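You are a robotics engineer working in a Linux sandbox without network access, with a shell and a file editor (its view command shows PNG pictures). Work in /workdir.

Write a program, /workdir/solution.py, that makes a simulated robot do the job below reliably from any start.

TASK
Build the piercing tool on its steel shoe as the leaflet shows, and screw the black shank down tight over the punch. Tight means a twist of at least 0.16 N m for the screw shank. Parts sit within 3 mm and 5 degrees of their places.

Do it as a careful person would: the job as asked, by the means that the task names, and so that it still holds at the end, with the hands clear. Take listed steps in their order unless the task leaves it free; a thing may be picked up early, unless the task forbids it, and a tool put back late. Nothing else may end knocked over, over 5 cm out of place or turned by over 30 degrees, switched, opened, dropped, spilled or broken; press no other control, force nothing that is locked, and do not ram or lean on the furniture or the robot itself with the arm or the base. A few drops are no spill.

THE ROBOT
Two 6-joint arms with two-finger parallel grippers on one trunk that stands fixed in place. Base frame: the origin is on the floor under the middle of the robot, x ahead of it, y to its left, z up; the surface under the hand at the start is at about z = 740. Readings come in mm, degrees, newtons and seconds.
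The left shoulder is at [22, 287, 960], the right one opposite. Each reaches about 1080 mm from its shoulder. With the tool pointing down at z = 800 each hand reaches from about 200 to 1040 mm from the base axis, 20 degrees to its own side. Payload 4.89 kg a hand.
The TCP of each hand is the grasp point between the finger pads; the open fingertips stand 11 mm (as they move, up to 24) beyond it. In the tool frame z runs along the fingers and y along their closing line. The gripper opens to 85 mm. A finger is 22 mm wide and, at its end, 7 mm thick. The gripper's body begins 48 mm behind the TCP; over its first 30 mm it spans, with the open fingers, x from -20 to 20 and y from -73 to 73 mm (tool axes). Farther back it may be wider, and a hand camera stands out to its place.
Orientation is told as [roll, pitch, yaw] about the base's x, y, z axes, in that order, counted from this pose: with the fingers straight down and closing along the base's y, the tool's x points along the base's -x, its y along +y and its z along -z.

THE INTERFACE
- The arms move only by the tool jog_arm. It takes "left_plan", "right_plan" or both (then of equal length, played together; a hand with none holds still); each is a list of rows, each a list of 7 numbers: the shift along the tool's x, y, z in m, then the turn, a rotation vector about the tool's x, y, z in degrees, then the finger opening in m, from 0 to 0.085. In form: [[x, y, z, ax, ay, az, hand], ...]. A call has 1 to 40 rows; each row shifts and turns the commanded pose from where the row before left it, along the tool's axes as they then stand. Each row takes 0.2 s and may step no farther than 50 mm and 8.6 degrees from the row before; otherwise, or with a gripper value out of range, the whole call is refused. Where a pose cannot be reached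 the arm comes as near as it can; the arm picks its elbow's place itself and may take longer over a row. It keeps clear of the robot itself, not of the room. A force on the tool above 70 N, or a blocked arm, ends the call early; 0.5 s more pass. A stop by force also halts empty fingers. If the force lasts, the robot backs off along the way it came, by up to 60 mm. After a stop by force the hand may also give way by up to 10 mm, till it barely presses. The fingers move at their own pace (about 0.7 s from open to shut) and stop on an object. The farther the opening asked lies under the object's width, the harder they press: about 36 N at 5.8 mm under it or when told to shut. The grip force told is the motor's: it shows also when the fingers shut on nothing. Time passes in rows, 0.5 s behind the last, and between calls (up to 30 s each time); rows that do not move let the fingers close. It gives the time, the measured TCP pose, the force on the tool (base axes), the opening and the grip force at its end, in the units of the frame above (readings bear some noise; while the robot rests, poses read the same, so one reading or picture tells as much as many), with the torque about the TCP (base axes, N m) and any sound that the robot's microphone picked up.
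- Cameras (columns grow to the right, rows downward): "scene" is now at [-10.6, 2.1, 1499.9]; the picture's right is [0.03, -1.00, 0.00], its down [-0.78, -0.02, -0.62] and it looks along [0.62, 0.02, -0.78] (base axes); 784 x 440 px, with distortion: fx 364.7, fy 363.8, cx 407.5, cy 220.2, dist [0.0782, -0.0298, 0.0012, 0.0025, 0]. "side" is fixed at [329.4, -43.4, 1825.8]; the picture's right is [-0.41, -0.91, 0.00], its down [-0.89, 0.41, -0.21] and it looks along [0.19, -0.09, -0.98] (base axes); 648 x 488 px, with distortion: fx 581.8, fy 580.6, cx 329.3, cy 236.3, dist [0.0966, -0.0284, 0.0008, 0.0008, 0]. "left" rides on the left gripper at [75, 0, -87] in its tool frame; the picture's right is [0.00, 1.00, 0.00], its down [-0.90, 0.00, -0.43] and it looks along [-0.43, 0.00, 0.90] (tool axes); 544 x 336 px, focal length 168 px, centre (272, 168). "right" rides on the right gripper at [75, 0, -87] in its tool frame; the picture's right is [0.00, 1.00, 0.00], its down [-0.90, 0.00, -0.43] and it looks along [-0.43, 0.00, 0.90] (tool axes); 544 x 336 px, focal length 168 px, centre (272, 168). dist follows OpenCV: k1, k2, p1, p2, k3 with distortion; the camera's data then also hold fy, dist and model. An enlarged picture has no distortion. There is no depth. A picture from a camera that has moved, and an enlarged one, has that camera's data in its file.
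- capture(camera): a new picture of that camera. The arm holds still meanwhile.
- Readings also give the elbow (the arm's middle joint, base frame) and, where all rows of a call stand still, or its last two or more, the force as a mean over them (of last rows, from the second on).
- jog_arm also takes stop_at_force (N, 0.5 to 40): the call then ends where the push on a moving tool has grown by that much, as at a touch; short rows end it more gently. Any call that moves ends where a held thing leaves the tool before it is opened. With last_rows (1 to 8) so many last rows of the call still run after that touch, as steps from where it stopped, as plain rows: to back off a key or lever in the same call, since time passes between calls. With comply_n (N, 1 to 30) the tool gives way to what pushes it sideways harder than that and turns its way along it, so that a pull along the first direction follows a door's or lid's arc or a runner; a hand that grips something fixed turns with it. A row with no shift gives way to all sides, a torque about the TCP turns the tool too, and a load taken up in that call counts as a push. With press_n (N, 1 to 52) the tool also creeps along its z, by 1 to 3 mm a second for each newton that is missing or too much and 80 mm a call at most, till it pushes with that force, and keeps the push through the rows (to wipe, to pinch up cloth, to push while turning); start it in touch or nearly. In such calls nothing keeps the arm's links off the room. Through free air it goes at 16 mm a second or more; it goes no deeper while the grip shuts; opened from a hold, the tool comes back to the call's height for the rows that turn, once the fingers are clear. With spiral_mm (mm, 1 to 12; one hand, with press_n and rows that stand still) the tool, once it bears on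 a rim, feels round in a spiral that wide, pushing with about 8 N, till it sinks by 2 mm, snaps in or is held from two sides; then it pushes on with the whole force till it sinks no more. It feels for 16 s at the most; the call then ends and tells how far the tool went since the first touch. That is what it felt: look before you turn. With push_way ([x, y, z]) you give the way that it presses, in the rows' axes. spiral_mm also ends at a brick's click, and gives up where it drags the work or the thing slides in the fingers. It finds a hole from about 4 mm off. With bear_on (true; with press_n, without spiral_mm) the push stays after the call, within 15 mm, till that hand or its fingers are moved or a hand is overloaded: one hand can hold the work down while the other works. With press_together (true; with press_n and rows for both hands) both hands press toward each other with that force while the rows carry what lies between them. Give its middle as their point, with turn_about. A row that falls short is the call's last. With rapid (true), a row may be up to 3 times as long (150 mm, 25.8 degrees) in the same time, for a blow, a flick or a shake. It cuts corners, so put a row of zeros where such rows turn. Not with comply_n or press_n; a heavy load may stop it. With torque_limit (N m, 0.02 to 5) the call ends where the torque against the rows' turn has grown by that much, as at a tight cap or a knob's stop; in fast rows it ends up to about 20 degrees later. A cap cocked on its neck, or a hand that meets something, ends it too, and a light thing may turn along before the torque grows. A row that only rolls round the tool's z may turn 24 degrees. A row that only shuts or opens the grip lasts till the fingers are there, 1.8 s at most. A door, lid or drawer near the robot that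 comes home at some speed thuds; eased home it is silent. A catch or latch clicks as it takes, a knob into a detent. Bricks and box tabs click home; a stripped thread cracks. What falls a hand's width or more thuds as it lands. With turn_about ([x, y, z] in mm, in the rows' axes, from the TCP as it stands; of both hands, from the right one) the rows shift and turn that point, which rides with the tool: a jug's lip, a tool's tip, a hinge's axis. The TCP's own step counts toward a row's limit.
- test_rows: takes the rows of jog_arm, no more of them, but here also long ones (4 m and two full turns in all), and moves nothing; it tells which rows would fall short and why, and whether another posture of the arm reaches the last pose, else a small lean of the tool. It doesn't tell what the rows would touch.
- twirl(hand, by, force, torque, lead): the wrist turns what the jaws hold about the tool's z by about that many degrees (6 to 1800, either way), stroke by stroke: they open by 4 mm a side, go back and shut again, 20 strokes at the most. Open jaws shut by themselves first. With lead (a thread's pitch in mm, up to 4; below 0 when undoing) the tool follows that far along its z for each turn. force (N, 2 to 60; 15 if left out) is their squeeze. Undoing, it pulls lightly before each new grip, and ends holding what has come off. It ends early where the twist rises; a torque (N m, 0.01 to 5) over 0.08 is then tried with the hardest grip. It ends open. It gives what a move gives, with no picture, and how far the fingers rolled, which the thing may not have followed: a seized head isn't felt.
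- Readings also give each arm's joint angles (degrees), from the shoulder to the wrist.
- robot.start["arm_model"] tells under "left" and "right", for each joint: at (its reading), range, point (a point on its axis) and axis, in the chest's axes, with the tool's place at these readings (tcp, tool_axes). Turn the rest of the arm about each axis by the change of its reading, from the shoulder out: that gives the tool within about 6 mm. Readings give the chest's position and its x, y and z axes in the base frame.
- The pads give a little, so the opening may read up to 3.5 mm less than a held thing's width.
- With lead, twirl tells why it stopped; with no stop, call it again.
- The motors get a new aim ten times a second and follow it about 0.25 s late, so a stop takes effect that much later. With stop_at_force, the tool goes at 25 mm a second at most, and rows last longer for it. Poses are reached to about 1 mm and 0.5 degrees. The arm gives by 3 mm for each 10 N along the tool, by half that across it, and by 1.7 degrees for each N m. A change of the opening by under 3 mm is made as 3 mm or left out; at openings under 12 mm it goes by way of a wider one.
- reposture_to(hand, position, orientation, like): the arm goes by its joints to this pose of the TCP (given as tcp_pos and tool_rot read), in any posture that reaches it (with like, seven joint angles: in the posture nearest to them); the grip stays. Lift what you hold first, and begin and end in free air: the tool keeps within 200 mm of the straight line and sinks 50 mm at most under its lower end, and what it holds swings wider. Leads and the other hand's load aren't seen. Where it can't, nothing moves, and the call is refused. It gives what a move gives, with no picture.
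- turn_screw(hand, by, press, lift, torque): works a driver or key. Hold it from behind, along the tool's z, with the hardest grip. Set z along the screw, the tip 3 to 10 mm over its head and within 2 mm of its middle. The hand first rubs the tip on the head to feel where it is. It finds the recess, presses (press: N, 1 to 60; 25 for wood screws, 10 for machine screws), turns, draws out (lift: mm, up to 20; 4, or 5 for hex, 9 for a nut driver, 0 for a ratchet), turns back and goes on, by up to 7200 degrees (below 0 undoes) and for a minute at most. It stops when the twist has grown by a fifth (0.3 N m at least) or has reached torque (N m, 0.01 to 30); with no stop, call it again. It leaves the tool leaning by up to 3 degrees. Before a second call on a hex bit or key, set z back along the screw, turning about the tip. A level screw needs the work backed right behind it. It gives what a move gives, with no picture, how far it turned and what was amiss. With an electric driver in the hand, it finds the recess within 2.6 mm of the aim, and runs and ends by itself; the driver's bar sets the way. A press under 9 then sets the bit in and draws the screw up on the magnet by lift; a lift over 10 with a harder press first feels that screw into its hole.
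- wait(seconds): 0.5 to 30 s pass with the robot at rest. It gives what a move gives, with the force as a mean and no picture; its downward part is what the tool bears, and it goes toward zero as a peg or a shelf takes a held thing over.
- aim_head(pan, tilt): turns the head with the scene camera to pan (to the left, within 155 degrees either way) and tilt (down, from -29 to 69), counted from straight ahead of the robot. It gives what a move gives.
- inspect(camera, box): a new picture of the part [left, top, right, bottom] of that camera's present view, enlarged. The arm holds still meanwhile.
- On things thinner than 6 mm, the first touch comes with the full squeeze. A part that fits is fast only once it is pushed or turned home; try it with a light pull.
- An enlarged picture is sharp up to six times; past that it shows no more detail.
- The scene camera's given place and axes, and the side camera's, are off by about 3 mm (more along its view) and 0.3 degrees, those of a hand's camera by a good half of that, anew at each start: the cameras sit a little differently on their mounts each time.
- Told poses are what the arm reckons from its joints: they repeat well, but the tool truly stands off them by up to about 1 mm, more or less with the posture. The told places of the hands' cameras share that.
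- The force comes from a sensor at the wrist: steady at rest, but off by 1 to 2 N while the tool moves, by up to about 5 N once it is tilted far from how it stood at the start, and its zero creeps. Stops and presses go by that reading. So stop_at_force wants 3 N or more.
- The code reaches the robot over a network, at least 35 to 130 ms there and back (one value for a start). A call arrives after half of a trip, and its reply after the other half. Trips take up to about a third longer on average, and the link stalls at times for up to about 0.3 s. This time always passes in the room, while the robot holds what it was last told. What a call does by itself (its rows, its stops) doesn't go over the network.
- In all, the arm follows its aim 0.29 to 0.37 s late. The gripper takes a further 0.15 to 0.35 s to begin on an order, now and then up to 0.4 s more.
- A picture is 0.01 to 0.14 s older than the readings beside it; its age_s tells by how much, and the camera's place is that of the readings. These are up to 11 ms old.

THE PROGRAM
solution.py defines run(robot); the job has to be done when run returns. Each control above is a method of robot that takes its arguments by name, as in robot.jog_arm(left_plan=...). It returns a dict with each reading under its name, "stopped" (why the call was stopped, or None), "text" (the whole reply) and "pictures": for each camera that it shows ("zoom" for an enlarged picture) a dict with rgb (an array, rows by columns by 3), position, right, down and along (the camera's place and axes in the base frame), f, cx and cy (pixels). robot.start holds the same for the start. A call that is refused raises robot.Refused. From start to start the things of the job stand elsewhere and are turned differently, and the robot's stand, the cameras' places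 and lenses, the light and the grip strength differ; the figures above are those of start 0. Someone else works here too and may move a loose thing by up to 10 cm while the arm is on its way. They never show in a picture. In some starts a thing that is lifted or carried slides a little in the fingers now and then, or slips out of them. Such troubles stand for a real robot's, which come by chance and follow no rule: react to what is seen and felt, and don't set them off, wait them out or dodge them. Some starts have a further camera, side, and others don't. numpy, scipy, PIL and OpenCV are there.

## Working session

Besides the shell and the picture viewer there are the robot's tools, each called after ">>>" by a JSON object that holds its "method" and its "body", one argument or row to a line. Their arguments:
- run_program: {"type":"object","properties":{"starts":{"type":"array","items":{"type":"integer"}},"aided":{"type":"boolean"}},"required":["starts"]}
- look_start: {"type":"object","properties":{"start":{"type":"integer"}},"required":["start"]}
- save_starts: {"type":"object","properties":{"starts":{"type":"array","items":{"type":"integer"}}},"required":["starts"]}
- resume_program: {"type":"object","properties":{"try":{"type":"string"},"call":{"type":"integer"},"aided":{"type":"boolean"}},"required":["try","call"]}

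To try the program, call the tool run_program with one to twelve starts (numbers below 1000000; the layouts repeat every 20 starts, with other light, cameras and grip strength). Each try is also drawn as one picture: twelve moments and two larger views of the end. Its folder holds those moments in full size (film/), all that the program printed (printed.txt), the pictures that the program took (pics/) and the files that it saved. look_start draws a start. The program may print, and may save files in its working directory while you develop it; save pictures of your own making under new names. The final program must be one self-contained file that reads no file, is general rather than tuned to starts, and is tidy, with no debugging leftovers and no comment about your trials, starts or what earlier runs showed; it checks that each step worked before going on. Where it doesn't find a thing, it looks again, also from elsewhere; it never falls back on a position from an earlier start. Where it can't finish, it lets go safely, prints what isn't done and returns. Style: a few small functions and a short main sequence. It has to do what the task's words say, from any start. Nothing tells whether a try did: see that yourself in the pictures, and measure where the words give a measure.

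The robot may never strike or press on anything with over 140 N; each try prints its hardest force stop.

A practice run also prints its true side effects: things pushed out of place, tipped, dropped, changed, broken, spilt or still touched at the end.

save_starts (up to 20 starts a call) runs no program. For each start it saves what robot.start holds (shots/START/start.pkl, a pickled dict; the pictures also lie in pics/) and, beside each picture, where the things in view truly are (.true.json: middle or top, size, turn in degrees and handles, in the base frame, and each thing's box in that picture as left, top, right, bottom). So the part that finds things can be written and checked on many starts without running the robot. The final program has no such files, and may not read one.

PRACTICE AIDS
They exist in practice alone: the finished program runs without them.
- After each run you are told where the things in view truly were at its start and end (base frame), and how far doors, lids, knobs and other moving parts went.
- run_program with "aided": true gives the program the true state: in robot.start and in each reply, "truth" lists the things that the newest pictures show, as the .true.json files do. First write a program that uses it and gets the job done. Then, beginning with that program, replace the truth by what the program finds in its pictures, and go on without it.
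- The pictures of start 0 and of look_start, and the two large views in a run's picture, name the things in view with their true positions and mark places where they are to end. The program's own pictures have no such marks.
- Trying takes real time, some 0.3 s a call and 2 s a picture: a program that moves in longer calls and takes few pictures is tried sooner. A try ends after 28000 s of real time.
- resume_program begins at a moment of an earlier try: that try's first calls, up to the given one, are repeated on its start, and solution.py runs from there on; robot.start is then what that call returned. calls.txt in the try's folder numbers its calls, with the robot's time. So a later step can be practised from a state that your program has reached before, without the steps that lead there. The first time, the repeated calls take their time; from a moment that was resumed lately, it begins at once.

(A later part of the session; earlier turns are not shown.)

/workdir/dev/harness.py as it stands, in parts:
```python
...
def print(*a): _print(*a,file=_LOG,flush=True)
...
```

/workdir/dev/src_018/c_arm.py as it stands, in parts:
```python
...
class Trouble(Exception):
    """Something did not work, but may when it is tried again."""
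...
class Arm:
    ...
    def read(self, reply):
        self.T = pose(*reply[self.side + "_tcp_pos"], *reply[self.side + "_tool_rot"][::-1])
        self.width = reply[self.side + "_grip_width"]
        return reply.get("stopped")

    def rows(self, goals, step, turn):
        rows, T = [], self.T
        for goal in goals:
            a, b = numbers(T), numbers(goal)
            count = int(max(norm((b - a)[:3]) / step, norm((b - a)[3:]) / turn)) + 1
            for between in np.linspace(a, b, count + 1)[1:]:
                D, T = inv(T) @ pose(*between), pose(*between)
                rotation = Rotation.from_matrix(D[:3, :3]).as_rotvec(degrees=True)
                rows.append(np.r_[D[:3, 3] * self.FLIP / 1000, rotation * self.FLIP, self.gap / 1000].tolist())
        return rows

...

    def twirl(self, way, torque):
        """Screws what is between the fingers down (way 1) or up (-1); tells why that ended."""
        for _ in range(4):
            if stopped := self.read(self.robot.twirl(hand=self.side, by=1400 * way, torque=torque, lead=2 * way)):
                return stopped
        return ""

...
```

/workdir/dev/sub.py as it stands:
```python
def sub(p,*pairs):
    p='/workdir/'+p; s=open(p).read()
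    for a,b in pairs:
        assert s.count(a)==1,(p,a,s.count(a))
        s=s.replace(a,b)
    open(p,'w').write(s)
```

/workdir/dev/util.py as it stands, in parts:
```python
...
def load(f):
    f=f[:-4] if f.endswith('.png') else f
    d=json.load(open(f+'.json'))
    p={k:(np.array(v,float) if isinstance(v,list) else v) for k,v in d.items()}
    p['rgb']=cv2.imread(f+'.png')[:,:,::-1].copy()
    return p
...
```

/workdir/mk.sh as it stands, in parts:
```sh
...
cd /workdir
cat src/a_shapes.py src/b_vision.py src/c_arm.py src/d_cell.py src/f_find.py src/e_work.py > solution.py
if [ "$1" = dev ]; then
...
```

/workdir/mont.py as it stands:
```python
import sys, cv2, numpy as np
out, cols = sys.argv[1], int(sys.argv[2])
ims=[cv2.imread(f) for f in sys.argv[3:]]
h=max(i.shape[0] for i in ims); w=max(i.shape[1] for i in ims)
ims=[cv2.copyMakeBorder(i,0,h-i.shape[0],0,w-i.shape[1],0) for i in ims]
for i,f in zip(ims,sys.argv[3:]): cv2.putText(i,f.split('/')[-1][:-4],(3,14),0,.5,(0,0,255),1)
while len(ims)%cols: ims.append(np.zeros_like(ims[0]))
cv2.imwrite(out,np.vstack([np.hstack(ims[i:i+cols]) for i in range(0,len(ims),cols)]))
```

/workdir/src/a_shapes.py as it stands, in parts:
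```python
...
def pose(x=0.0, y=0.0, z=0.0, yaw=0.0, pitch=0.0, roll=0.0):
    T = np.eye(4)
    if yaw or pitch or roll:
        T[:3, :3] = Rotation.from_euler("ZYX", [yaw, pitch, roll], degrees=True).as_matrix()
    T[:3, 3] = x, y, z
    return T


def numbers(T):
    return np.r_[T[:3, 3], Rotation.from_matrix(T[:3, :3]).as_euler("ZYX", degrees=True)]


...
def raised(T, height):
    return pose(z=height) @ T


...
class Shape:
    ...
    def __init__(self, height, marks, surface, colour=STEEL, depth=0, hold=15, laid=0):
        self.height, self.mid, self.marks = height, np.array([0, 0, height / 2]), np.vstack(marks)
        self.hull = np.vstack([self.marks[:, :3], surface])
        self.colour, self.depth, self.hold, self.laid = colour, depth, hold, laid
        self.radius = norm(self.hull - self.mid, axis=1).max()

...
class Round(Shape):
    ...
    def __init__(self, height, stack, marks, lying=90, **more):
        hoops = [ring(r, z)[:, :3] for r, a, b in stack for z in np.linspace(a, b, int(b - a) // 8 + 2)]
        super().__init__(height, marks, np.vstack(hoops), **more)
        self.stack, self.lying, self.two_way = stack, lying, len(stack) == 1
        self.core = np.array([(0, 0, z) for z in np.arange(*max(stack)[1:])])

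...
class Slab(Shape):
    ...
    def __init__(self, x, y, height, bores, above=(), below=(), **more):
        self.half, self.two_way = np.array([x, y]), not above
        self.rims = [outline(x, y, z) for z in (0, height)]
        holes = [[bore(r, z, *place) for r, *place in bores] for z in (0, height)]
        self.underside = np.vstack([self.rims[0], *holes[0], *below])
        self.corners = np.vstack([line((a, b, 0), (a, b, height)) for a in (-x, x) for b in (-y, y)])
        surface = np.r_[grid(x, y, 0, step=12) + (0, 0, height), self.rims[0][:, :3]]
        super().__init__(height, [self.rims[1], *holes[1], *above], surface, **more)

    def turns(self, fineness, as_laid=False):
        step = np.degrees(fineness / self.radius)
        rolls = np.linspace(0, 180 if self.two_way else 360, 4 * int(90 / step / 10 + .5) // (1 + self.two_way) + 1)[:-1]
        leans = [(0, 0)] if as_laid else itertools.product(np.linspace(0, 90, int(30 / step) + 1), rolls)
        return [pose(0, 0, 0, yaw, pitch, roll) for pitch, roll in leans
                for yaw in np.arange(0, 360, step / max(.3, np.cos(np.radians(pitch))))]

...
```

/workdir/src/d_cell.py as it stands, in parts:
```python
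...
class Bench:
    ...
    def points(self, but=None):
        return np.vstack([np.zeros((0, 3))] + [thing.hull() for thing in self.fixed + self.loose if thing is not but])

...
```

View /workdir/runs/021_start14/film.png

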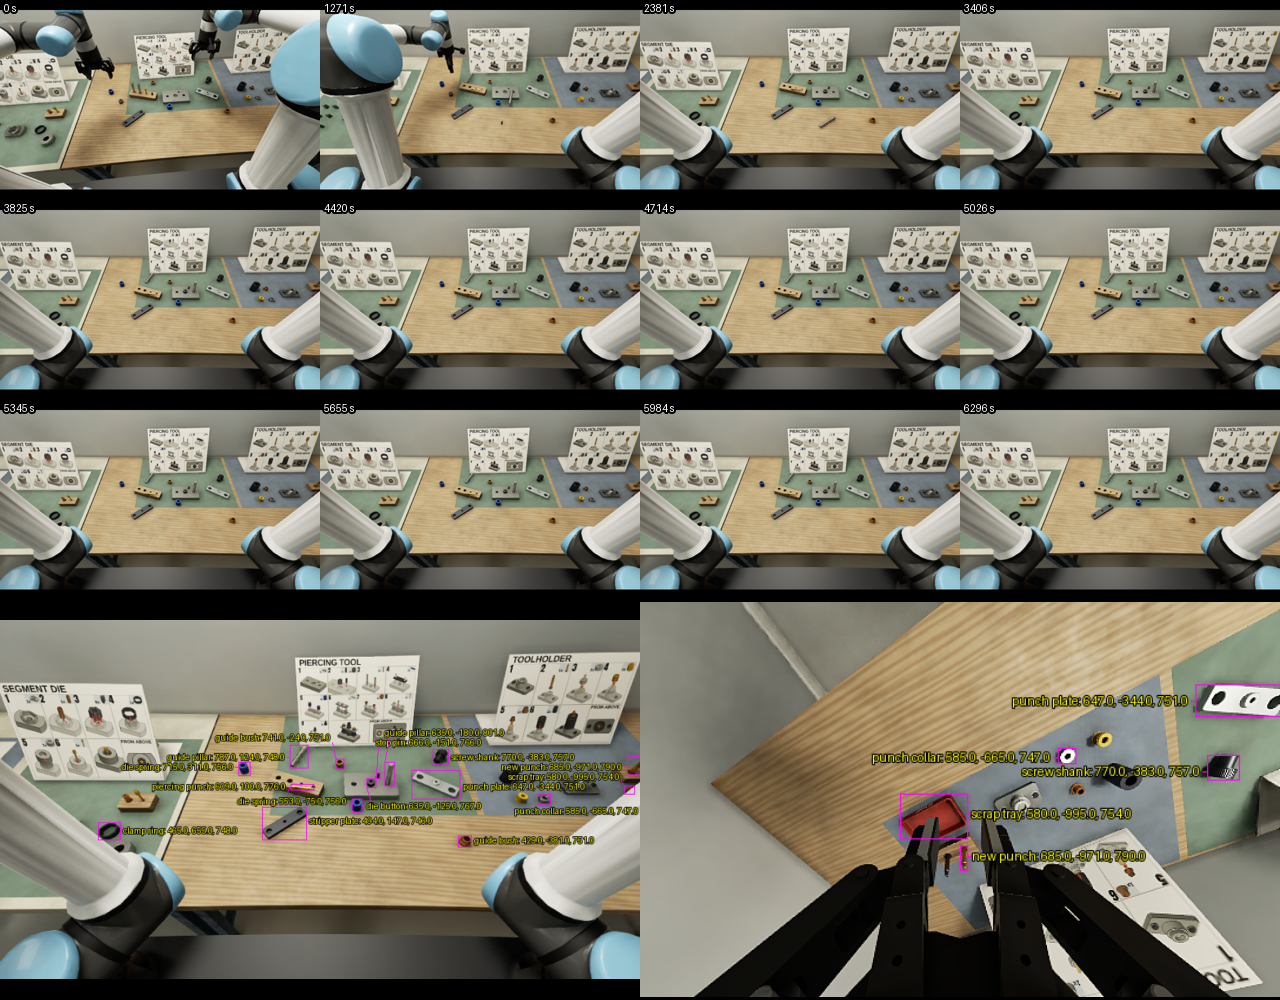

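```bash
cd /workdir && grep -n -A10 "GRASP pillar tilt 90" runs/021_start14/log.txt | cut -c1-250 | head -44; for r in 021_start2 021_start12; do grep -A9 "GRASP .* tilt [0-9]\{2,3\} .*rest 0 .*direct False" runs/$r/log.txt | grep "GRASP\|fingers p\|travel\|pick>move" | cut -c1-250; done | head -50
```

```text
433:  GRASP pillar tilt 90 hand [ 596 -159  793  166  -28    0] rest 0 width 16 direct False gap 30
434-   #678 r t=2012 pick>grip>grip>move p=[613.9, -163.9, 828.9] r=[0.0, -28.1, 165.8] F=[-1.6, -0.9, 0.5] w=30.5 
435-   #679 r t=2015 pick>grip>grip>move p=[595.0, -159.0, 792.1] r=[0.5, -28.0, 165.6] F=[-1.3, -1.0, 0.7] w=30.5 
436-   #680 r t=2016 pick>grip>grip>fingers p=[595.1, -159.0, 792.2] r=[0.5, -28.0, 165.6] F=[-1.1, -0.8, 0.6] w=15.6 
437-   #681 r t=2018 pick>move p=[595.2, -159.1, 822.3] r=[0.5, -28.0, 165.6] F=[-1.0, -1.2, -1.4] w=15.6 
438-   #683 r t=2026 set_down>bring>travel>move p=[452.8, -168.6, 832.1] r=[0.2, 54.6, -68.8] F=[-2.1, -1.3, 1.7] w=0.0 STOP37 (right hand): the held thing left the tool; the commanded pose 
439-the arm was stopped on its way
440-TROUBLE <run_path>.Trouble: the arm was stopped on its way
441-   #684 r t=2027 recover>recover p=[452.8, -168.6, 832.1] r=[0.2, 54.6, -68.8] F=[-2.2, -1.3, 1.7] w=0.0 
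442-   #685 r t=2028 recover>recover>move p=[464.3, -199.3, 854.6] r=[0.2, 54.6, -68.8] F=[-2.1, -1.5, 2.3] w=0.0 
443-===== pillar #685
--
502:  GRASP pillar tilt 90 hand [ 416 -111  768  -49  -28    0] rest 0 width 16 direct False gap 30
503-   #781 r t=2365 pick>grip>grip>move p=[402.2, -96.3, 804.8] r=[0.1, -28.2, -48.6] F=[0.4, 0.3, -0.8] w=30.0 
504-   #782 r t=2368 pick>grip>grip>move p=[415.3, -111.1, 767.4] r=[-0.3, -27.9, -48.9] F=[0.5, 0.2, -1.1] w=30.0 
505-   #783 r t=2370 pick>grip>grip>fingers p=[415.2, -111.2, 767.5] r=[-0.1, -27.6, -49.1] F=[0.7, 0.4, -0.2] w=15.6 
506-   #784 r t=2371 pick>move p=[415.6, -111.5, 797.7] r=[-0.1, -27.6, -49.0] F=[0.2, -0.6, -3.0] w=15.6 
507-   #786 r t=2373 set_down>bring>travel>move p=[414.2, -119.1, 816.5] r=[0.0, 0.9, -62.3] F=[-0.7, -0.2, -0.8] w=0.0 STOP6 (right hand): the held thing left the tool; the commanded pose i
508-the arm was stopped on its way
509-TROUBLE <run_path>.Trouble: the arm was stopped on its way
510-   #787 r t=2374 recover>recover p=[414.1, -119.2, 816.5] r=[0.0, 0.9, -62.3] F=[-0.7, 0.1, -0.7] w=0.0 
511-   #788 r t=2376 recover>recover>move p=[414.0, -119.6, 856.9] r=[0.0, 0.9, -62.3] F=[-0.8, -0.3, -0.7] w=0.0 
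512-===== pillar #788
--
574:  GRASP pillar tilt 90 hand [ 414 -116  768  -55  -28    0] rest 0 width 16 direct False gap 30
575-   #887 r t=2725 pick>grip>grip>move p=[402.1, -100.6, 805.0] r=[0.0, -27.6, -55.5] F=[1.1, -0.8, -1.2] w=30.0 
576-   #888 r t=2728 pick>grip>grip>move p=[414.4, -115.2, 768.1] r=[0.1, -27.6, -55.5] F=[0.4, -0.6, -1.4] w=30.0 
577-   #889 r t=2729 pick>grip>grip>fingers p=[414.4, -115.2, 768.1] r=[0.1, -27.6, -55.0] F=[0.7, -0.1, -1.1] w=15.6 
578-   #890 r t=2731 pick>move p=[414.4, -115.7, 798.5] r=[0.0, -27.8, -55.3] F=[0.7, -1.0, -2.0] w=15.6 
579-   #892 r t=2735 set_down>bring>travel>move p=[410.3, -138.3, 829.8] r=[-0.4, 62.1, -90.1] F=[-2.5, -0.2, 0.6] w=15.6 
580-  FIT#894 bring pillar 0.85 [ 410.5 -119.7  766.8] tilt 0 yaw -89.7 moved=[ 0.5  0.4 -0.2] err=[-0.7  1.9 -1.3] tilt=0
581-   #895 r t=2737 set_down>bring>move p=[409.0, -138.2, 811.9] r=[0.8, 62.0, -89.6] F=[-2.4, -0.3, 0.1] w=15.6 
582-   #896 r t=2739 set_down>lower>move p=[409.2, -137.9, 804.6] r=[0.8, 62.1, -89.5] F=[-2.2, -0.8, 2.7] w=15.6 STOP6 (right hand): force by as much as was asked; the commanded pose 
583-   #897 r t=2740 set_down>release>fingers p=[409.2, -137.9, 804.6] r=[0.8, 62.1, -89.5] F=[-2.5, -0.6, 2.6] w=28.1 
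584-   #898 r t=2742 set_down>release>move p=[408.8, -181.7, 828.2] r=[0.8, 62.1, -89.5] F=[-1.9, -0.3, 2.3] w=28.1 
  GRASP pin tilt 90 hand [563 -42 793 -94 -28   0] rest 0 width 10 direct False gap 24
   #283 r t=821 pick>grip>grip>fingers p=[562.7, -42.1, 793.5] r=[-0.1, -28.0, -93.8] F=[-0.6, 0.6, 0.9] w=9.9 
   #284 r t=823 pick>move p=[562.3, -42.3, 822.8] r=[-0.1, -28.0, -93.8] F=[-1.0, -0.3, -0.1] w=9.9 
   #286 r t=827 set_down>bring>travel>move p=[381.1, -263.2, 796.7] r=[-0.2, 61.8, -90.1] F=[2.9, -2.0, 1.6] w=9.9 
   #291 r t=832 set_down>release>fingers p=[380.3, -261.7, 769.4] r=[-0.2, 60.3, -90.0] F=[2.5, -1.8, 2.1] w=22.1 
  GRASP pillar tilt 90 hand [ 376 -231  768  -90  -28    0] rest 0 width 16 direct False gap 30
   #363 r t=910 pick>grip>grip>fingers p=[377.3, -230.5, 767.3] r=[0.1, -27.6, -90.0] F=[-1.2, -0.2, 0.9] w=15.5 
   #364 r t=912 pick>move p=[377.1, -230.7, 797.5] r=[0.1, -27.6, -90.0] F=[-1.2, -0.1, -1.4] w=15.5 
   #366 r t=916 set_down>bring>travel>move p=[379.9, -259.4, 832.8] r=[0.1, 62.2, -90.0] F=[2.6, -1.8, 0.2] w=15.5 
   #371 r t=921 set_down>release>fingers p=[380.0, -255.6, 808.1] r=[0.2, 60.8, -89.8] F=[2.4, -2.3, 2.3] w=27.1 
  GRASP pillar tilt 90 hand [638 180 798  21 -28   0] rest 0 width 16 direct False gap 30
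   #408 l t=974 pick>grip>grip>fingers p=[637.5, 180.8, 798.0] r=[0.4, -28.2, 21.4] F=[-0.5, -0.9, -0.1] w=15.5 
   #409 l t=976 pick>move p=[637.9, 181.0, 827.7] r=[0.4, -28.2, 21.4] F=[-0.5, -0.3, -2.2] w=15.5 
   #411 l t=979 set_down>bring>travel>move p=[501.5, 238.4, 862.3] r=[0.0, 19.5, 57.8] F=[0.1, 0.2, -0.9] w=0.0 STOP11 (left hand): the held thing left the tool; the commanded pose i
  GRASP pillar tilt 90 hand [381 261 768  90 -28   0] rest 0 width 16 direct False gap 30
   #475 l t=1101 pick>grip>grip>fingers p=[381.7, 261.3, 768.6] r=[0.2, -27.9, 90.0] F=[0.4, 0.6, 0.0] w=15.5 
   #476 l t=1103 pick>move p=[381.7, 260.8, 798.5] r=[0.2, -27.9, 90.0] F=[0.3, 0.6, -2.4] w=15.5 
   #478 l t=1106 set_down>bring>travel>move p=[380.1, 289.9, 831.5] r=[-0.8, 58.5, 89.2] F=[-1.2, 1.1, 0.0] w=0.0 STOP14 (left hand): the held thing left the tool; the commanded pose i
  GRASP pillar tilt 90 hand [380 208 768  89 -28   0] rest 0 width 16 direct False gap 30
   #516 l t=1191 pick>grip>grip>fingers p=[380.6, 208.4, 767.7] r=[0.0, -27.8, 88.7] F=[0.3, 0.6, 0.2] w=15.5 
   #517 l t=1193 pick>move p=[380.1, 208.6, 797.4] r=[-0.1, -28.2, 88.7] F=[0.2, 0.5, -2.7] w=15.5 
   #519 l t=1197 set_down>bring>travel>move p=[380.8, 289.8, 832.1] r=[-0.4, 62.1, 89.9] F=[-1.8, 1.7, -2.3] w=15.5 
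  GRASP bush tilt 90 hand [ 410 -132  768   90  -28    0] rest 0 width 30 direct False gap 44
   #691 r t=1418 pick>grip>grip>fingers p=[409.4, -131.8, 767.8] r=[0.1, -28.0, 90.3] F=[-0.2, -1.8, 0.2] w=29.7 
   #692 r t=1420 pick>move p=[409.4, -132.0, 797.5] r=[0.1, -28.0, 90.3] F=[1.1, -1.1, -0.8] w=29.7 
   #694 r t=1423 set_down>bring>travel>move p=[409.4, -132.4, 797.6] r=[-0.1, 4.6, 24.7] F=[-0.9, -0.9, -0.2] w=0.0 STOP12 (right hand): the held thing left the tool; the commanded pose 
  GRASP bush tilt 73 hand [ 414 -123  769   43  -11    0] rest 0 width 30 direct False gap 44
   #734 r t=1505 pick>grip>grip>fingers p=[414.6, -123.7, 769.5] r=[0.1, -10.9, 42.6] F=[-0.1, -1.0, 0.3] w=29.7 
   #735 r t=1506 pick>move p=[414.4, -123.8, 798.7] r=[0.2, -10.9, 42.6] F=[-0.6, -1.4, -1.4] w=29.7 
   #737 r t=1512 set_down>bring>travel>move p=[410.1, -131.8, 792.5] r=[0.8, 62.1, -89.0] F=[1.8, -2.7, 0.3] w=29.7 
   #742 r t=1518 set_down>release>fingers p=[410.2, -132.1, 764.4] r=[-0.2, 62.5, -90.3] F=[2.2, -2.8, 1.7] w=41.9 
  GRASP punch tilt 87 hand [410   6 768 -89 -25   0] rest 0 width 14 direct False gap 28
   #825 r t=1661 pick>grip>grip>fingers p=[411.2, 6.2, 768.6] r=[-0.1, -25.3, -89.1] F=[-1.9, -0.9, -0.3] w=13.5 
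   #826 r t=1663 pick>move p=[410.6, 5.9, 798.5] r=[-0.1, -25.3, -89.1] F=[-2.0, 0.1, -1.0] w=13.5 
   #828 r t=1667 set_down>bring>travel>move p=[409.8, -20.6, 841.8] r=[0.9, 61.4, -89.4] F=[1.7, -2.1, 0.7] w=13.5 
  GRASP shank tilt 102 hand [ 555 -239  769    7  -40    0] rest 0 width 36 direct False gap 50
   #864 r t=1712 pick>grip>grip>fingers p=[555.3, -238.4, 768.4] r=[0.0, -40.0, 6.7] F=[-0.4, -1.7, -1.1] w=36.0 
   #865 r t=1713 pick>move p=[555.3, -238.4, 798.4] r=[0.0, -40.0, 6.7] F=[-0.3, -1.7, -3.5] w=36.0 
   #867 r t=1719 set_down>bring>travel>move p=[560.4, -251.7, 790.3] r=[-0.1, 61.7, -90.0] F=[1.3, -2.2, -1.2] w=36.0 
   #872 r t=1724 set_down>release>fingers p=[560.2, -249.7, 763.3] r=[-0.1, 62.7, -90.0] F=[1.2, -2.0, 1.2] w=48.5 
  GRASP pin tilt 90 hand [660 203 768 -37 -28   0] rest 0 width 10 direct False gap 24
   #339 l t=892 pick>grip>grip>fingers p=[660.0, 203.4, 768.7] r=[0.0, -27.9, -36.8] F=[-0.9, 1.0, -1.2] w=10.1 
   #340 l t=894 pick>move p=[660.1, 203.3, 798.1] r=[0.0, -27.9, -36.8] F=[-0.9, 0.8, -2.2] w=10.1 
   #342 l t=900 set_down>bring>travel>move p=[500.1, 323.3, 795.6] r=[0.3, 62.3, 90.3] F=[-0.8, 1.8, -1.8] w=10.1 
  GRASP button tilt 54 hand [685  70 792  92   8   0] rest 0 width 27 direct False gap 41
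   #545 l t=1265 pick>grip>grip>fingers p=[685.6, 69.9, 791.7] r=[0.3, 8.0, 92.0] F=[0.2, 0.7, 0.3] w=27.3 
   #546 l t=1266 pick>move p=[685.5, 70.0, 821.9] r=[0.3, 8.0, 92.0] F=[0.3, 0.2, -2.4] w=27.3 
   #548 l t=1270 set_down>bring>travel>move p=[530.1, -76.0, 790.1] r=[-0.3, 62.2, 89.7] F=[-0.6, 2.0, -2.4] w=27.3 
   #553 l t=1275 set_down>release>fingers p=[530.1, -76.8, 763.9] r=[-0.3, 62.2, 89.8] F=[-0.5, 1.9, -0.6] w=38.8 
  GRASP pillar tilt 90 hand [855 214 768 -92 -28   0] rest 0 width 16 direct False gap 30
```

```bash
cd /workdir && grep -h "EXAM.*YES" runs/02[01]_*/log.txt | awk '{w=($0~/WRONG/)?"F":"T"; print w,$2,$4}' | sort | awk '{k=$1" "$2; a[k]=a[k]" "$3} END{for(k in a) print k":"a[k]}' | sort | cut -c1-260; grep -H "EXAM.*YES.*WRONG" runs/02[01]_*/log.txt | cut -c6-110; cat dev/vlib.py; cat dev/b2.py; ls runs/02[01]_*/exam*.pkl | wc -l
```

```text
F pillar: 0.40 0.41 0.41 0.42 0.42 0.44 0.50 0.50
F pin: 0.42
T block: 0.75
T bush: 0.41 0.74 0.78 0.79 0.81 0.84 0.86 0.86 0.86 0.87 0.88 0.89 0.89 0.89 0.90
T button: 0.78 0.89 0.90
T pillar: 0.35 0.45 0.51 0.52 0.53 0.54 0.54 0.54 0.55 0.55 0.56 0.56 0.57 0.60 0.60 0.64 0.65 0.65 0.68 0.71 0.71 0.71 0.71 0.73 0.75 0.76 0.77 0.78
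T pin: 0.71 0.72 0.76 0.80 0.80 0.83
T plate: 0.88
T punch: 0.63 0.64 0.65 0.65 0.65 0.65 0.66 0.66 0.66 0.66 0.66 0.66 0.66 0.66 0.66 0.66 0.66 0.67 0.67 0.67 0.70 0.71 0.72 0.72 0.74
T shank: 0.69 0.70 0.73 0.74
T spring: 0.58 0.61 0.62 0.66 0.83 0.85 0.87 0.87 0.87 0.88 0.88 0.88 0.89 0.89 0.89 0.90 0.90
T stripper: 0.57 0.58 0.58 0.59 0.59 0.59 0.60 0.60 0.60 0.60 0.60 0.85 0.87 0.87 0.87 0.87 0.87
021_start12/log.txt:  EXAM#170 pillar YES 0.41 [644  43 765] tilt 86 err=[236.7 213.8 -17.1] tilt=90 WRON
021_start12/log.txt:  EXAM#287 pin YES 0.42 [718  49 755] tilt 0 err=[-47.6 148.3 -10. ] tilt=90 WRONG 0.
021_start14/log.txt:  EXAM#235 pillar YES 0.50 [639  63 765] tilt 83 err=[148.3  61.3 -16.7] tilt=90 WRON
021_start14/log.txt:  EXAM#807 pillar YES 0.50 [639  62 764] tilt 82 err=[147.7  62.4 -15.6] tilt=90 WRON
021_start14/log.txt:  EXAM#1157 pillar YES 0.40 [605  95 755] tilt 79 err=[182.1  28.9  -7.4] tilt=90 WRO
021_start8/log.txt:  EXAM#983 pillar YES 0.44 [898  95 748] tilt 90 err=[-32.   28.3   0. ] tilt=90 WRONG
021_start8/log.txt:  EXAM#1074 pillar YES 0.41 [ 954 -263  748] tilt 90 err=[-87.5 385.7   0. ] tilt=90 W
021_start8/log.txt:  EXAM#1340 pillar YES 0.42 [ 643 -105  762] tilt 91 err=[-232.7 -105.1   33.9] tilt=0
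021_start8/log.txt:  EXAM#1640 pillar YES 0.42 [ 643 -105  762] tilt 90 err=[-232.6 -102.    34.2] tilt=0
import sys,glob,pickle,time,os
for f in ('a_shapes','b_vision','c_arm','d_cell','f_find','e_work'): exec(open(f'/workdir/src/{f}.py').read())
np.set_printoptions(suppress=True,linewidth=200)
NAMES={'stop pin':'pin','die button':'button','guide pillar':'pillar','stripper plate':'stripper','die spring':'spring','punch plate':'plate','guide bush':'bush','piercing punch':'punch','screw shank':'shank','die shoe':'shoe','pillar block':'block','leaflet':'leaflet'}
def loadlook(f):
    d=pickle.load(open(f,'rb')); d['pic']['rgb']=cv2.imdecode(d['pic']['rgb'],1); return d
def mkview(d):
    v=View(dict(rgb=cv2.imdecode(d['rgb'],1),f=d['f'],cx=d['centre'][0]+.5,cy=d['centre'][1]+.5,right=d['axes'][:,0],down=d['axes'][:,1],along=d['axes'][:,2],position=d['eye'])); return v
def loadmap(f):
    d=pickle.load(open(f,'rb'))
    if 'pics' in d:
        m=Map([View(p) for p in d['pics']],(280,-560),(960,600)); d['fixed']=d['loose']=[]
    else:
        m=Map([mkview(v) for v in d['views']],d['low'],d['high'])
        if len(d['views'])>1: m.eye+=d['offset']
    d['truth']=list({(t['name'],tuple(t['centre'])):t for t in d['truth']}.values())
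    return m,d
def mkbench(d):
    b=Bench.__new__(Bench); b.fixed=[Thing(*k) for k in d['fixed']]; b.loose=[Thing(*k) for k in d['loose']]; return b
def err(t,truth):
    c=[(np.array(x['centre'])-[0,0,4*(t.kind=='plate')]-t.mid,x['tilt']) for x in truth if NAMES.get(x['name'])==t.kind]
    if not c: return '?'
    e,tl=min(c,key=lambda p:norm(p[0])); return f'{norm(e):.0f}'
def draw(view,things):
    im=np.ascontiguousarray(view.rgb[:,:,::-1])
    for t in things:
        for u,v in view.pixels(carry(t.T,t.edges(view)[:,:3])):
            if 0<=u<im.shape[1]-1 and 0<=v<im.shape[0]-1: im[int(round(v)),int(round(u))]=(0,0,255)
    return im
exec(open('dev/vlib.py').read()); cv2.setNumThreads(1)
from multiprocessing import Pool
def one(f):
    if isinstance(f,tuple):
        d=pickle.load(open(f'runs/{f[0]}.pkl','rb')); b=mkbench(d); kind=f[1]; c=np.array(f[2],float); name=f[0]
        charts=[Map([mkview(v) for v in m['views']],m['low'],m['high']) for m in d['maps']]; mid=(charts[0].low+charts[0].high)/2
    else:
        d=pickle.load(open(f,'rb')); run=f[:-10]; s=pickle.load(open(run+'scatter.pkl','rb')); kind=d['kind']; c=Thing(kind,d['T']).mid; name=f[14:-4]
        b=mkbench(s); b.loose=[t for t in b.loose if t.shape.flat]; mid=d['mid']
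        for g in glob.glob(run+'part??.pkl'):
            if g!=f: e=pickle.load(open(g,'rb')); b.loose.append(Thing(e['kind'],e['T']))
        charts=[Map([mkview(v)],d['mid']-100,d['mid']+100) for v in d['wide']]
    for ch in charts: ch.hide(*b.fixed,*b.loose)
    t0=time.time(); points=np.r_[mid,0]+np.array([(x,y,z) for x,y in grid(45,45,step=45)[[0,2,6,8]] for z in (752,780)])
    found=search(charts,kind,SHAPES[kind].turns(5),points,grid(44,44,14))
    found=[t for t in found if t.hull()[:,2].min()>TABLE-12 and b.is_new(t,*charts)]
    t1=time.time(); S=lambda t:np.mean([ch.score(t,1.,ch.open) for ch in charts])
    found=sorted([fit(charts,t,(3,3,3,*[200/t.shape.radius]*3))[0] for t in apart(found,8,16)],key=lambda t:-S(t)); found=[t for t in found if b.is_new(t,*charts)]
    top=apart(found,30,3); sc=[S(t) for t in top]; name+=f' ({time.time()-t1:.0f})'
    print(name,kind,(c[:2]-mid).round(),' '.join(f"{s:.2f}{'*'*int(norm(t.mid-c)<12)}" for t,s in zip(top,sc)),round(time.time()-t0),flush=True)
fs=[f for f in sorted(glob.glob('runs/019_*/part??.pkl')) if pickle.load(open(f,'rb'))['kind'] in sys.argv[1:]]
fs=[('018_start30/wide0528','punch',(678,166,746)),('018_start32/wide1293','pin',(752,151,745)),('018_start32/wide0137','pin',(752,151,745)),('018_start43/wide0749','punch',(633,122,773)),('018_start43/wide0767','punch',(633,122,773)),('018_start43/wide0788','punch',(633,122,773))]+fs
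Pool(2).map(one,fs,1)
294
```

```bash
cd /workdir && python3 mont.py /tmp/m.png 3 runs/021_start14/exam0235_*.jpg runs/021_start14/exam1157_*.jpg runs/021_start8/exam0983_*.jpg runs/021_start8/exam1340_*.jpg runs/021_start8/exam0575_*.jpg; grep -H "EXAM.*YES 0\.[34]" runs/02[01]_*/log.txt | grep -v WRONG | cut -c6-150; grep -H "EXAM.* no " runs/02[01]_*/log.txt | grep -E "err=\[ ?-?[0-5]\.[0-9]? +-?[0-5]\.[0-9]? +-?[0-5]\.[0-9]? ?\]" | cut -c6-150
```

```text
021_start12/log.txt:  EXAM#2393 bush YES 0.41 [705 118 776] tilt 180 err=[-0.1  1.4  0.5] tilt=180 0.41@174 0.40@180 0.38@12 0.36@15 0.33@16
021_start2/log.txt:  EXAM#156 pillar YES 0.45 [646  83 748] tilt 90 err=[-1.5  0.3  0. ] tilt=90 0.45@90 0.45@90 0.45@90 0.45@90 0.45@90
021_start2/log.txt:  EXAM#165 pillar YES 0.35 [647 180 778] tilt 90 err=[-2.9  4.   0. ] tilt=90 0.35@90 0.35@90 0.34@95 0.32@80
021_start12/log.txt:  EXAM#1148 bush no 0.24 [700 111 777] tilt 179 err=[-0.2  0.5 -0.1] tilt=180 0.24@179 0.23@180
021_start12/log.txt:  EXAM#1184 bush no 0.26 [700 111 777] tilt 179 err=[ 0.   0.8 -0.3] tilt=180 0.26@179 0.24@180 0.20@9 0.18@58 0.17@90
021_start12/log.txt:  EXAM#1229 bush no 0.25 [700 111 777] tilt 179 err=[-0.2  0.7  0.2] tilt=180 0.25@179 0.24@180 0.24@180 0.24@179 0.20@12
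021_start12/log.txt:  EXAM#1390 bush no 0.24 [701 114 777] tilt 179 err=[ 0.1  1.5 -0.2] tilt=180 0.24@179 0.23@179 0.22@180 0.22@180 0.19@5
021_start12/log.txt:  EXAM#1533 bush no 0.31 [700 114 777] tilt 180 err=[-0.4  1.  -0.2] tilt=180 0.31@180 0.30@180 0.30@180 0.26@11 0.26@34
021_start12/log.txt:  EXAM#1551 bush no 0.29 [701 114 778] tilt 178 err=[-0.7  1.  -0.7] tilt=180 0.29@178 0.29@180 0.28@180 0.26@15 0.25@6
021_start12/log.txt:  EXAM#1854 bush no 0.27 [701 115 776] tilt 180 err=[-0.4  1.4  0.5] tilt=180 0.27@180 0.27@178
021_start12/log.txt:  EXAM#1890 bush no 0.25 [701 115 776] tilt 180 err=[-0.4  1.5  0.5] tilt=180 0.25@180 0.24@33 0.23@33 0.22@167 0.21@21
021_start12/log.txt:  EXAM#1917 bush no 0.26 [701 114 777] tilt 179 err=[-0.3  1.6 -0.2] tilt=180 0.26@179 0.25@180 0.24@180 0.23@160 0.23@5
021_start12/log.txt:  EXAM#1962 bush no 0.26 [701 114 776] tilt 180 err=[-0.3  1.6  0.5] tilt=180 0.26@180 0.26@179 0.25@180 0.23@38 0.22@180
021_start12/log.txt:  EXAM#2143 bush no 0.27 [702 115 777] tilt 179 err=[ 0.1  0.7 -0. ] tilt=180 0.27@179 0.27@180
021_start12/log.txt:  EXAM#2215 bush no 0.27 [702 115 777] tilt 179 err=[0.  0.8 0.1] tilt=180 0.27@179 0.25@17 0.25@180 0.25@180 0.23@6
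021_start12/log.txt:  EXAM#2260 bush no 0.28 [702 115 777] tilt 179 err=[ 0.1  0.9 -0.2] tilt=180 0.28@179 0.27@180 0.27@180 0.25@24 0.24@17
021_start2/log.txt:  EXAM#129 spring no 0.33 [551 116 756] tilt 0 err=[-1.5  3.   0. ] tilt=0 0.33@0 0.21@8
021_start8/log.txt:  EXAM#223 bush no 0.23 [829 -33 751] tilt 41 err=[-0.9 -4.2 -0.3] tilt=0 0.23@41 0.22@37 0.18@9 0.18@158 0.17@5
021_start8/log.txt:  EXAM#235 bush no 0.23 [829 -33 756] tilt 37 err=[-1.2 -3.8 -5. ] tilt=0  0.23@37 0.21@6 0.19@14 0.16@0 0.15@35
```

View /tmp/m.png

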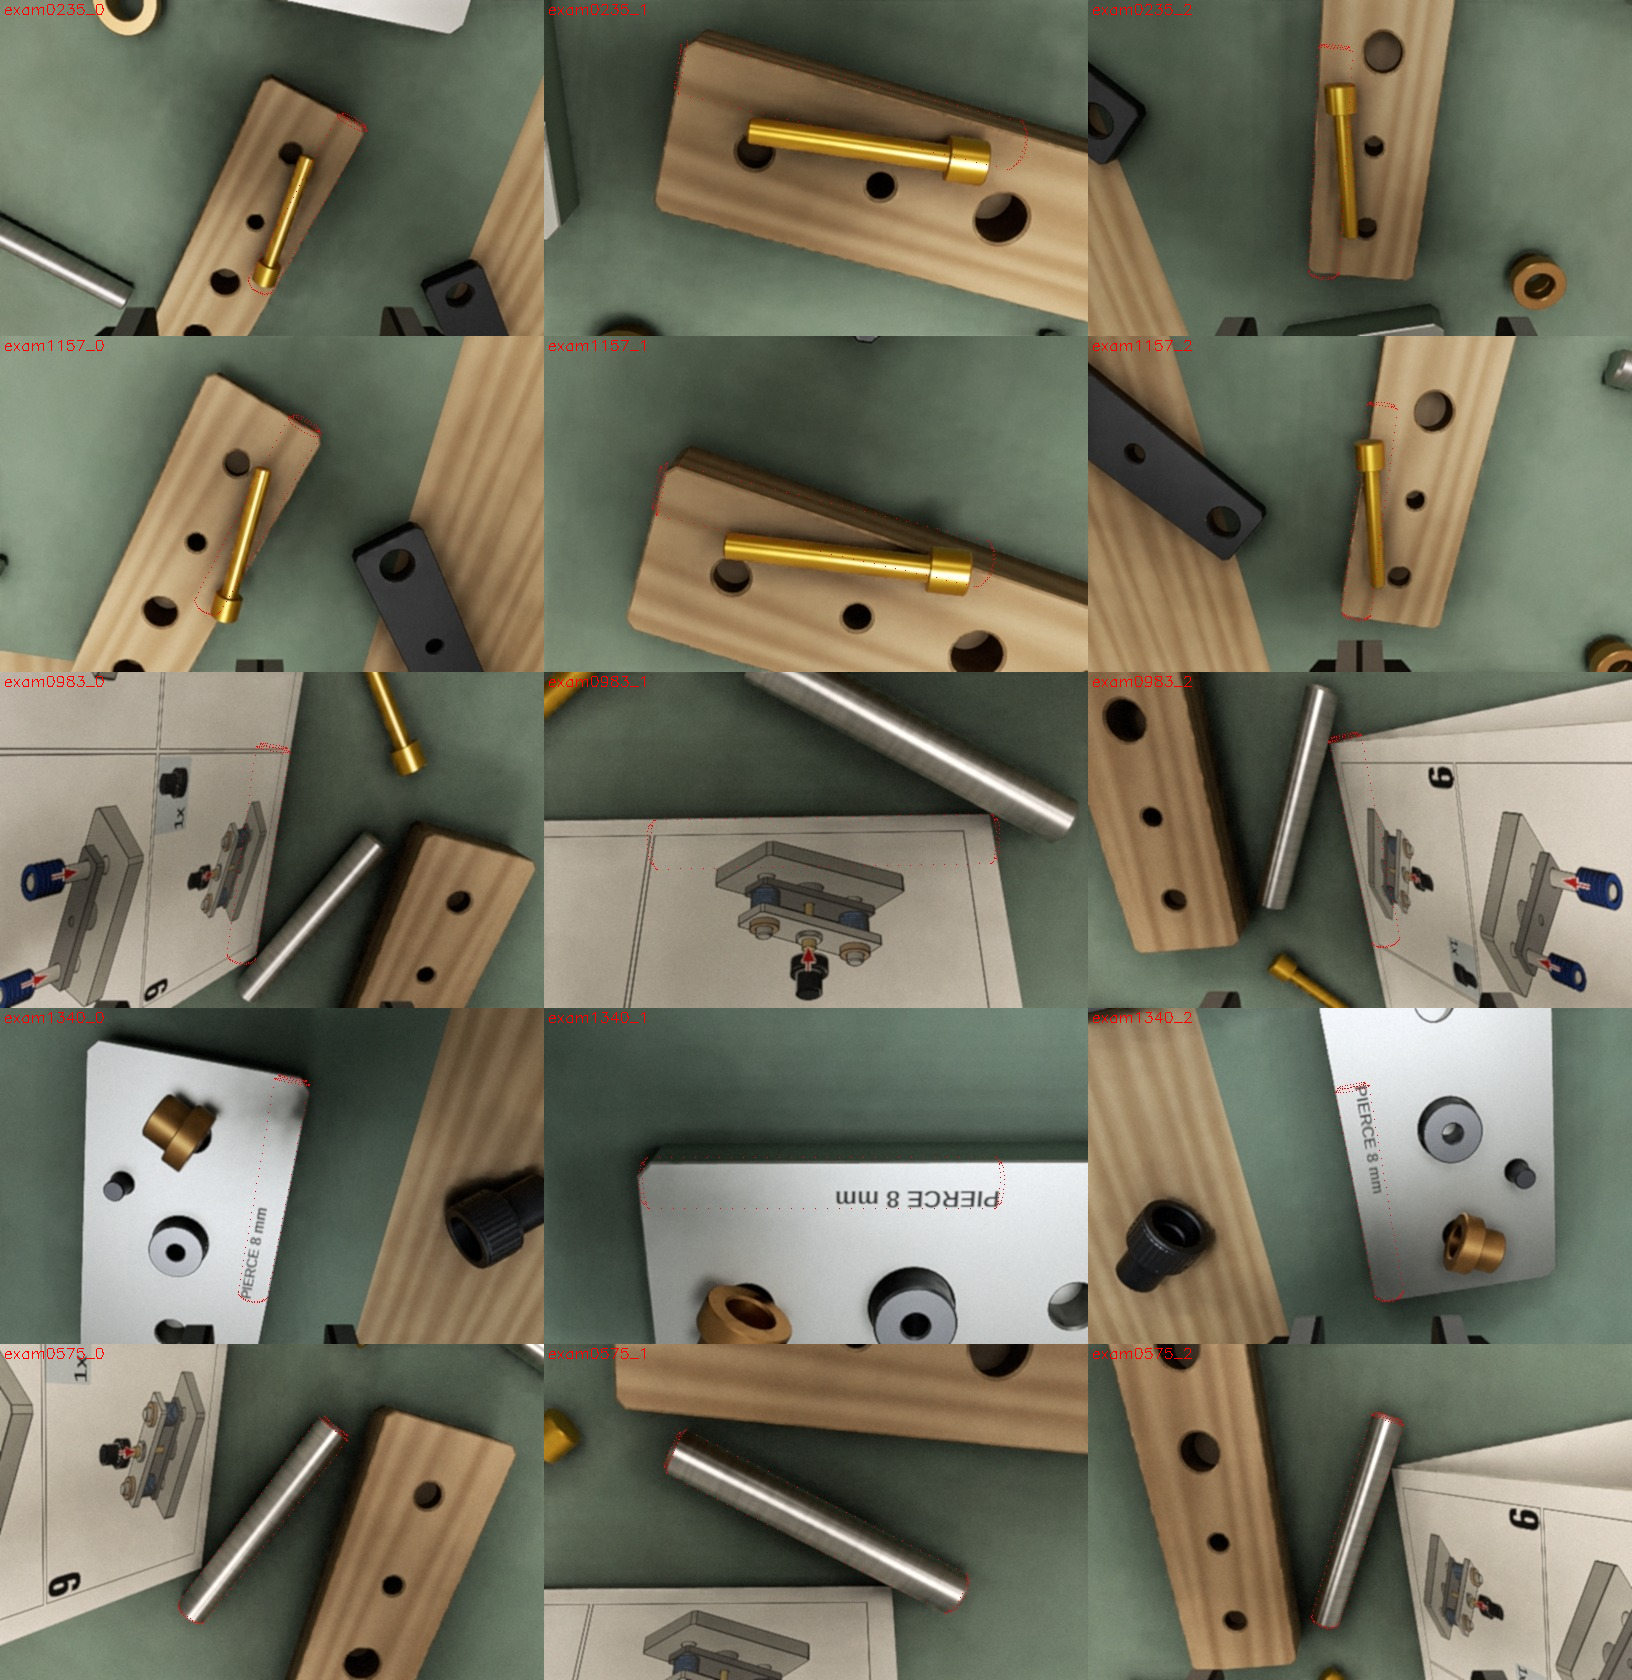

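```bash
cd /workdir && cp -r src dev/src_021 && python3 - <<'E'
exec(open('dev/vlib.py').read())
for r in sorted(glob.glob('runs/02[01]_*')+glob.glob('runs/018_*')):
    fs=sorted(glob.glob(r+'/state*.pkl'))
    if not fs: continue
    d=pickle.load(open(fs[0],'rb')); S,L=d['fixed'][0][1],d['fixed'][1][1]
    print(r,numbers(S)[:4].round(1),(numbers(L)-numbers(S))[[0,1,3]].round(1),d['offset'].round(1))
E
cat dev/sub.py; cat dev/b23.py | head -40; grep -h "not where it was seen" runs/0[01]*/log.txt runs/020*/log.txt | grep TROUBLE | sort | uniq -c
```

```text
runs/018_start30 [585.8  24.7 740.   -0. ] [214.2   2.5   2. ] [-0.2 -4.5  0. ]
runs/018_start31 [635.8  76.5 740.   -0. ] [195.7  11.1   2.5] [4.3 2.9 0. ]
runs/018_start32 [684.8  75.1 740.   -0.1] [208.7  23.6  -1.9] [ 3.3 -1.6  0. ]
runs/018_start43 [585.7  75.1 740.    0. ] [220.  -62.1  -0.5] [4.  2.1 0. ]
runs/020_start30 [585.9  24.5 740.   -0. ] [220.6   6.5   0.5] [-0.6 -4.5  0. ]
runs/020_start31 [635.8  76.4 740.   -0.1] [197.7   9.    1.1] [4.3 3.  0. ]
runs/020_start32 [684.7  75.3 740.   -0.1] [207.2  23.   -1.9] [ 2.8 -1.   0. ]
runs/020_start43 [585.5  75.  740.    0. ] [214.  -62.3   0.5] [4.  2.3 0. ]
runs/021_start12 [685.3  73.9 740.    0.1] [214.3  22.   -0.1] [-0.3 -2.   0. ]
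runs/021_start14 [ 633.6 -124.6  740.    -0.1] [213.5  39.    1.1] [2.5 1.  0. ]
runs/021_start2 [586.1 -25.2 740.   -0. ] [201.2 -20.4  -1. ] [-1.2  8.4  0. ]
runs/021_start8 [684.8 -75.1 740.   -0.1] [221.2  21.2   1.1] [ 0.8 -3.2  0. ]
def sub(p,*pairs):
    p='/workdir/'+p; s=open(p).read()
    for a,b in pairs:
        assert s.count(a)==1,(p,a,s.count(a))
        s=s.replace(a,b)
    open(p,'w').write(s)
# stages 2 and 3 on the scattered parts
exec(open('dev/vlib.py').read()); cv2.setNumThreads(1)
if os.environ.get('V'): exec(open(os.environ['V']).read())
from multiprocessing import Pool
def one(f):
    d=pickle.load(open(f,'rb')); s=pickle.load(open(f[:-10]+'scatter.pkl','rb')); kind=d['kind']; G=Thing(kind,d['T'])
    b=mkbench(s); b.loose=[t for t in b.loose if t.shape.flat]
    charts=[Map([mkview(v)],d['mid']-100,d['mid']+100) for v in d['wide']]
    for c in charts: c.hide(*b.fixed,*b.loose)
    rng=np.random.default_rng(1); eye=np.array([0,0,1500.]); g=G.mid+np.r_[rng.uniform(-9,9,2),0]
    points=[eye+(g-eye)*(z-eye[2])/(g-eye)[2] for z in TABLE+np.arange(14,125,26)]
    t0=time.time()
    found=search(charts,kind,G.shape.turns(5),points,grid(16,16,14))
    found=[t for t in found if t.hull()[:,2].min()>TABLE-12 and any(c.has_colour(t) for c in charts)]
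    likely=apart(found,6,8); views=[mkview(v) for v in d['close']]
    global fit
    log=[]; f0=fit
    def fit(*a): r=f0(*a); log.append(r); return r
    part=best_fit(b,views,likely); fit=f0
    e=G.shifted(np.array(d['truth']['centre'])-G.mid).distance(part) if part else 99
    sc=min(log,key=lambda p:p[0].distance(part))[1] if part else 0
    return kind,f[14:-4].replace('/part','-'),round(tilt(G.T)),round(e,1),round(sc,2),round(max([s for t,s in log if t.distance(G)>12],default=0),2),round(time.time()-t0)
fs=sorted(glob.glob('runs/019_*/part??.pkl'))
if len(sys.argv)>1: fs=[f for f in fs if pickle.load(open(f,'rb'))['kind'] in sys.argv[1:]]
res=sorted(Pool(2).map(one,fs,1))
for k in sorted({r[0] for r in res}):
    rs=[r for r in res if r[0]==k]
    print(k,'scores',sorted(float(r[4]) for r in rs)[:5],'false',sorted(float(r[5]) for r in rs)[-4:],'err',sorted(float(r[3]) for r in rs)[-5:],'t',max(r[6] for r in rs))
    for r in rs:
        if r[3]>3.5: print('   BAD',*r)
      9 TROUBLE <run_path>.Trouble: the button is not where it was seen
     20 TROUBLE <run_path>.Trouble: the pillar is not where it was seen
      2 TROUBLE <run_path>.Trouble: the pin is not where it was seen
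      2 TROUBLE <run_path>.Trouble: the plate is not where it was seen
      5 TROUBLE <run_path>.Trouble: the spring is not where it was seen
      2 TROUBLE <run_path>.Trouble: the stripper is not where it was seen
      1 TROUBLE the button is not where it was seen
      1 TROUBLE the spring is not where it was seen
```

```bash
cd /workdir && python3 - <<'E'
exec(open('dev/sub.py').read())
sub('src/a_shapes.py',
('''        self.half, self.two_way = np.array([x, y]), not above
''','''        self.half, self.bores, self.two_way = np.array([x, y]), bores, not above
'''),
('''        super().__init__(height, [self.rims[1], *holes[1], *above], surface, **more)

''','''        super().__init__(height, [self.rims[1], *holes[1], *above], surface, **more)

    def contains(self, points):
        """Which of these points lie well within its material."""
        in_bores = np.any([norm(points[:, :2] - place, axis=1) < r + 3 for r, *place in self.bores], 0)
        return (abs(points - self.mid) < np.r_[self.half, self.height / 2] - 3).all(1) & ~in_bores

'''))
s=open('src/c_arm.py').read()
a=s.index('    def rows(self, goals, step, turn):'); b=s.index('    def twirl(self')
s=s[:a]+'''    def way(self, goals, step, turn=7):
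        """Poses a step apart, from where the hand is through these goals."""
        ends, way = [numbers(T) for T in (self.T, *goals)], []
        for a, b in zip(ends, ends[1:]):
            count = int(max(norm((b - a)[:3]) / step, norm((b - a)[3:]) / turn)) + 1
            way += [pose(*stop) for stop in np.linspace(a, b, count + 1)[1:]]
        return way

    def plan(self, way):
        steps = np.array([inv(a) @ b for a, b in zip([self.T, *way], way)])
        turns = Rotation.from_matrix(steps[:, :3, :3]).as_rotvec(degrees=True)
        rows = np.c_[steps[:, :3, 3] * self.FLIP / 1000, turns * self.FLIP, [self.gap / 1000] * len(way)]
        return {self.side + "_plan": rows.tolist()}

    def move(self, *goals, step=45, **options):
        """Goes through these poses, or as near to each as the arm can; tells whether nothing stopped it."""
        stops = self.way(goals, step)
        while stops:
            way = self.way(stops, step + .1, 7.1)[:39]
            reply = self.robot.jog_arm(**self.plan(way + way[-1:]), **options)
            if self.read(reply):
                return False
            reached = self.T if "out of reach" in reply["text"] else way[-1]
            del stops[:1 + np.argmin([norm(numbers(stop) - numbers(reached)) for stop in stops])]
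        return True

    def park(self):
        for _ in range(3):
            if norm((self.T - self.home)[:3, 3]) < 20:
                return
            self.move(raised(self.T, max(20, 920 - self.T[2, 3])), self.door, self.home)
        raise Trouble(f"the {self.side} arm cannot be drawn back")

    def fingers(self, gap):
        self.gap = gap
        self.read(self.robot.jog_arm(**self.plan([self.T])))

    def reaches(self, *goals):
        return "every row is in reach" in self.robot.test_rows(**self.plan(self.way(goals, 2000, 60)))["text"]

    def feel(self):
        """Presses down lightly and feels round in a spiral until the held part sinks."""
        down = (-self.T[2, :3] * self.FLIP).tolist()
        self.read(self.robot.jog_arm(**self.plan([self.T] * 5), press_n=10, spiral_mm=4, push_way=down))

'''+s[b:]
open('src/c_arm.py','w').write(s)
E
grep -n "\.jog(\|\.rows(" src/*.py
```

```text
src/e_work.py:263:    if bench.grasp and arm.jog([]) and arm.width > 4:
```

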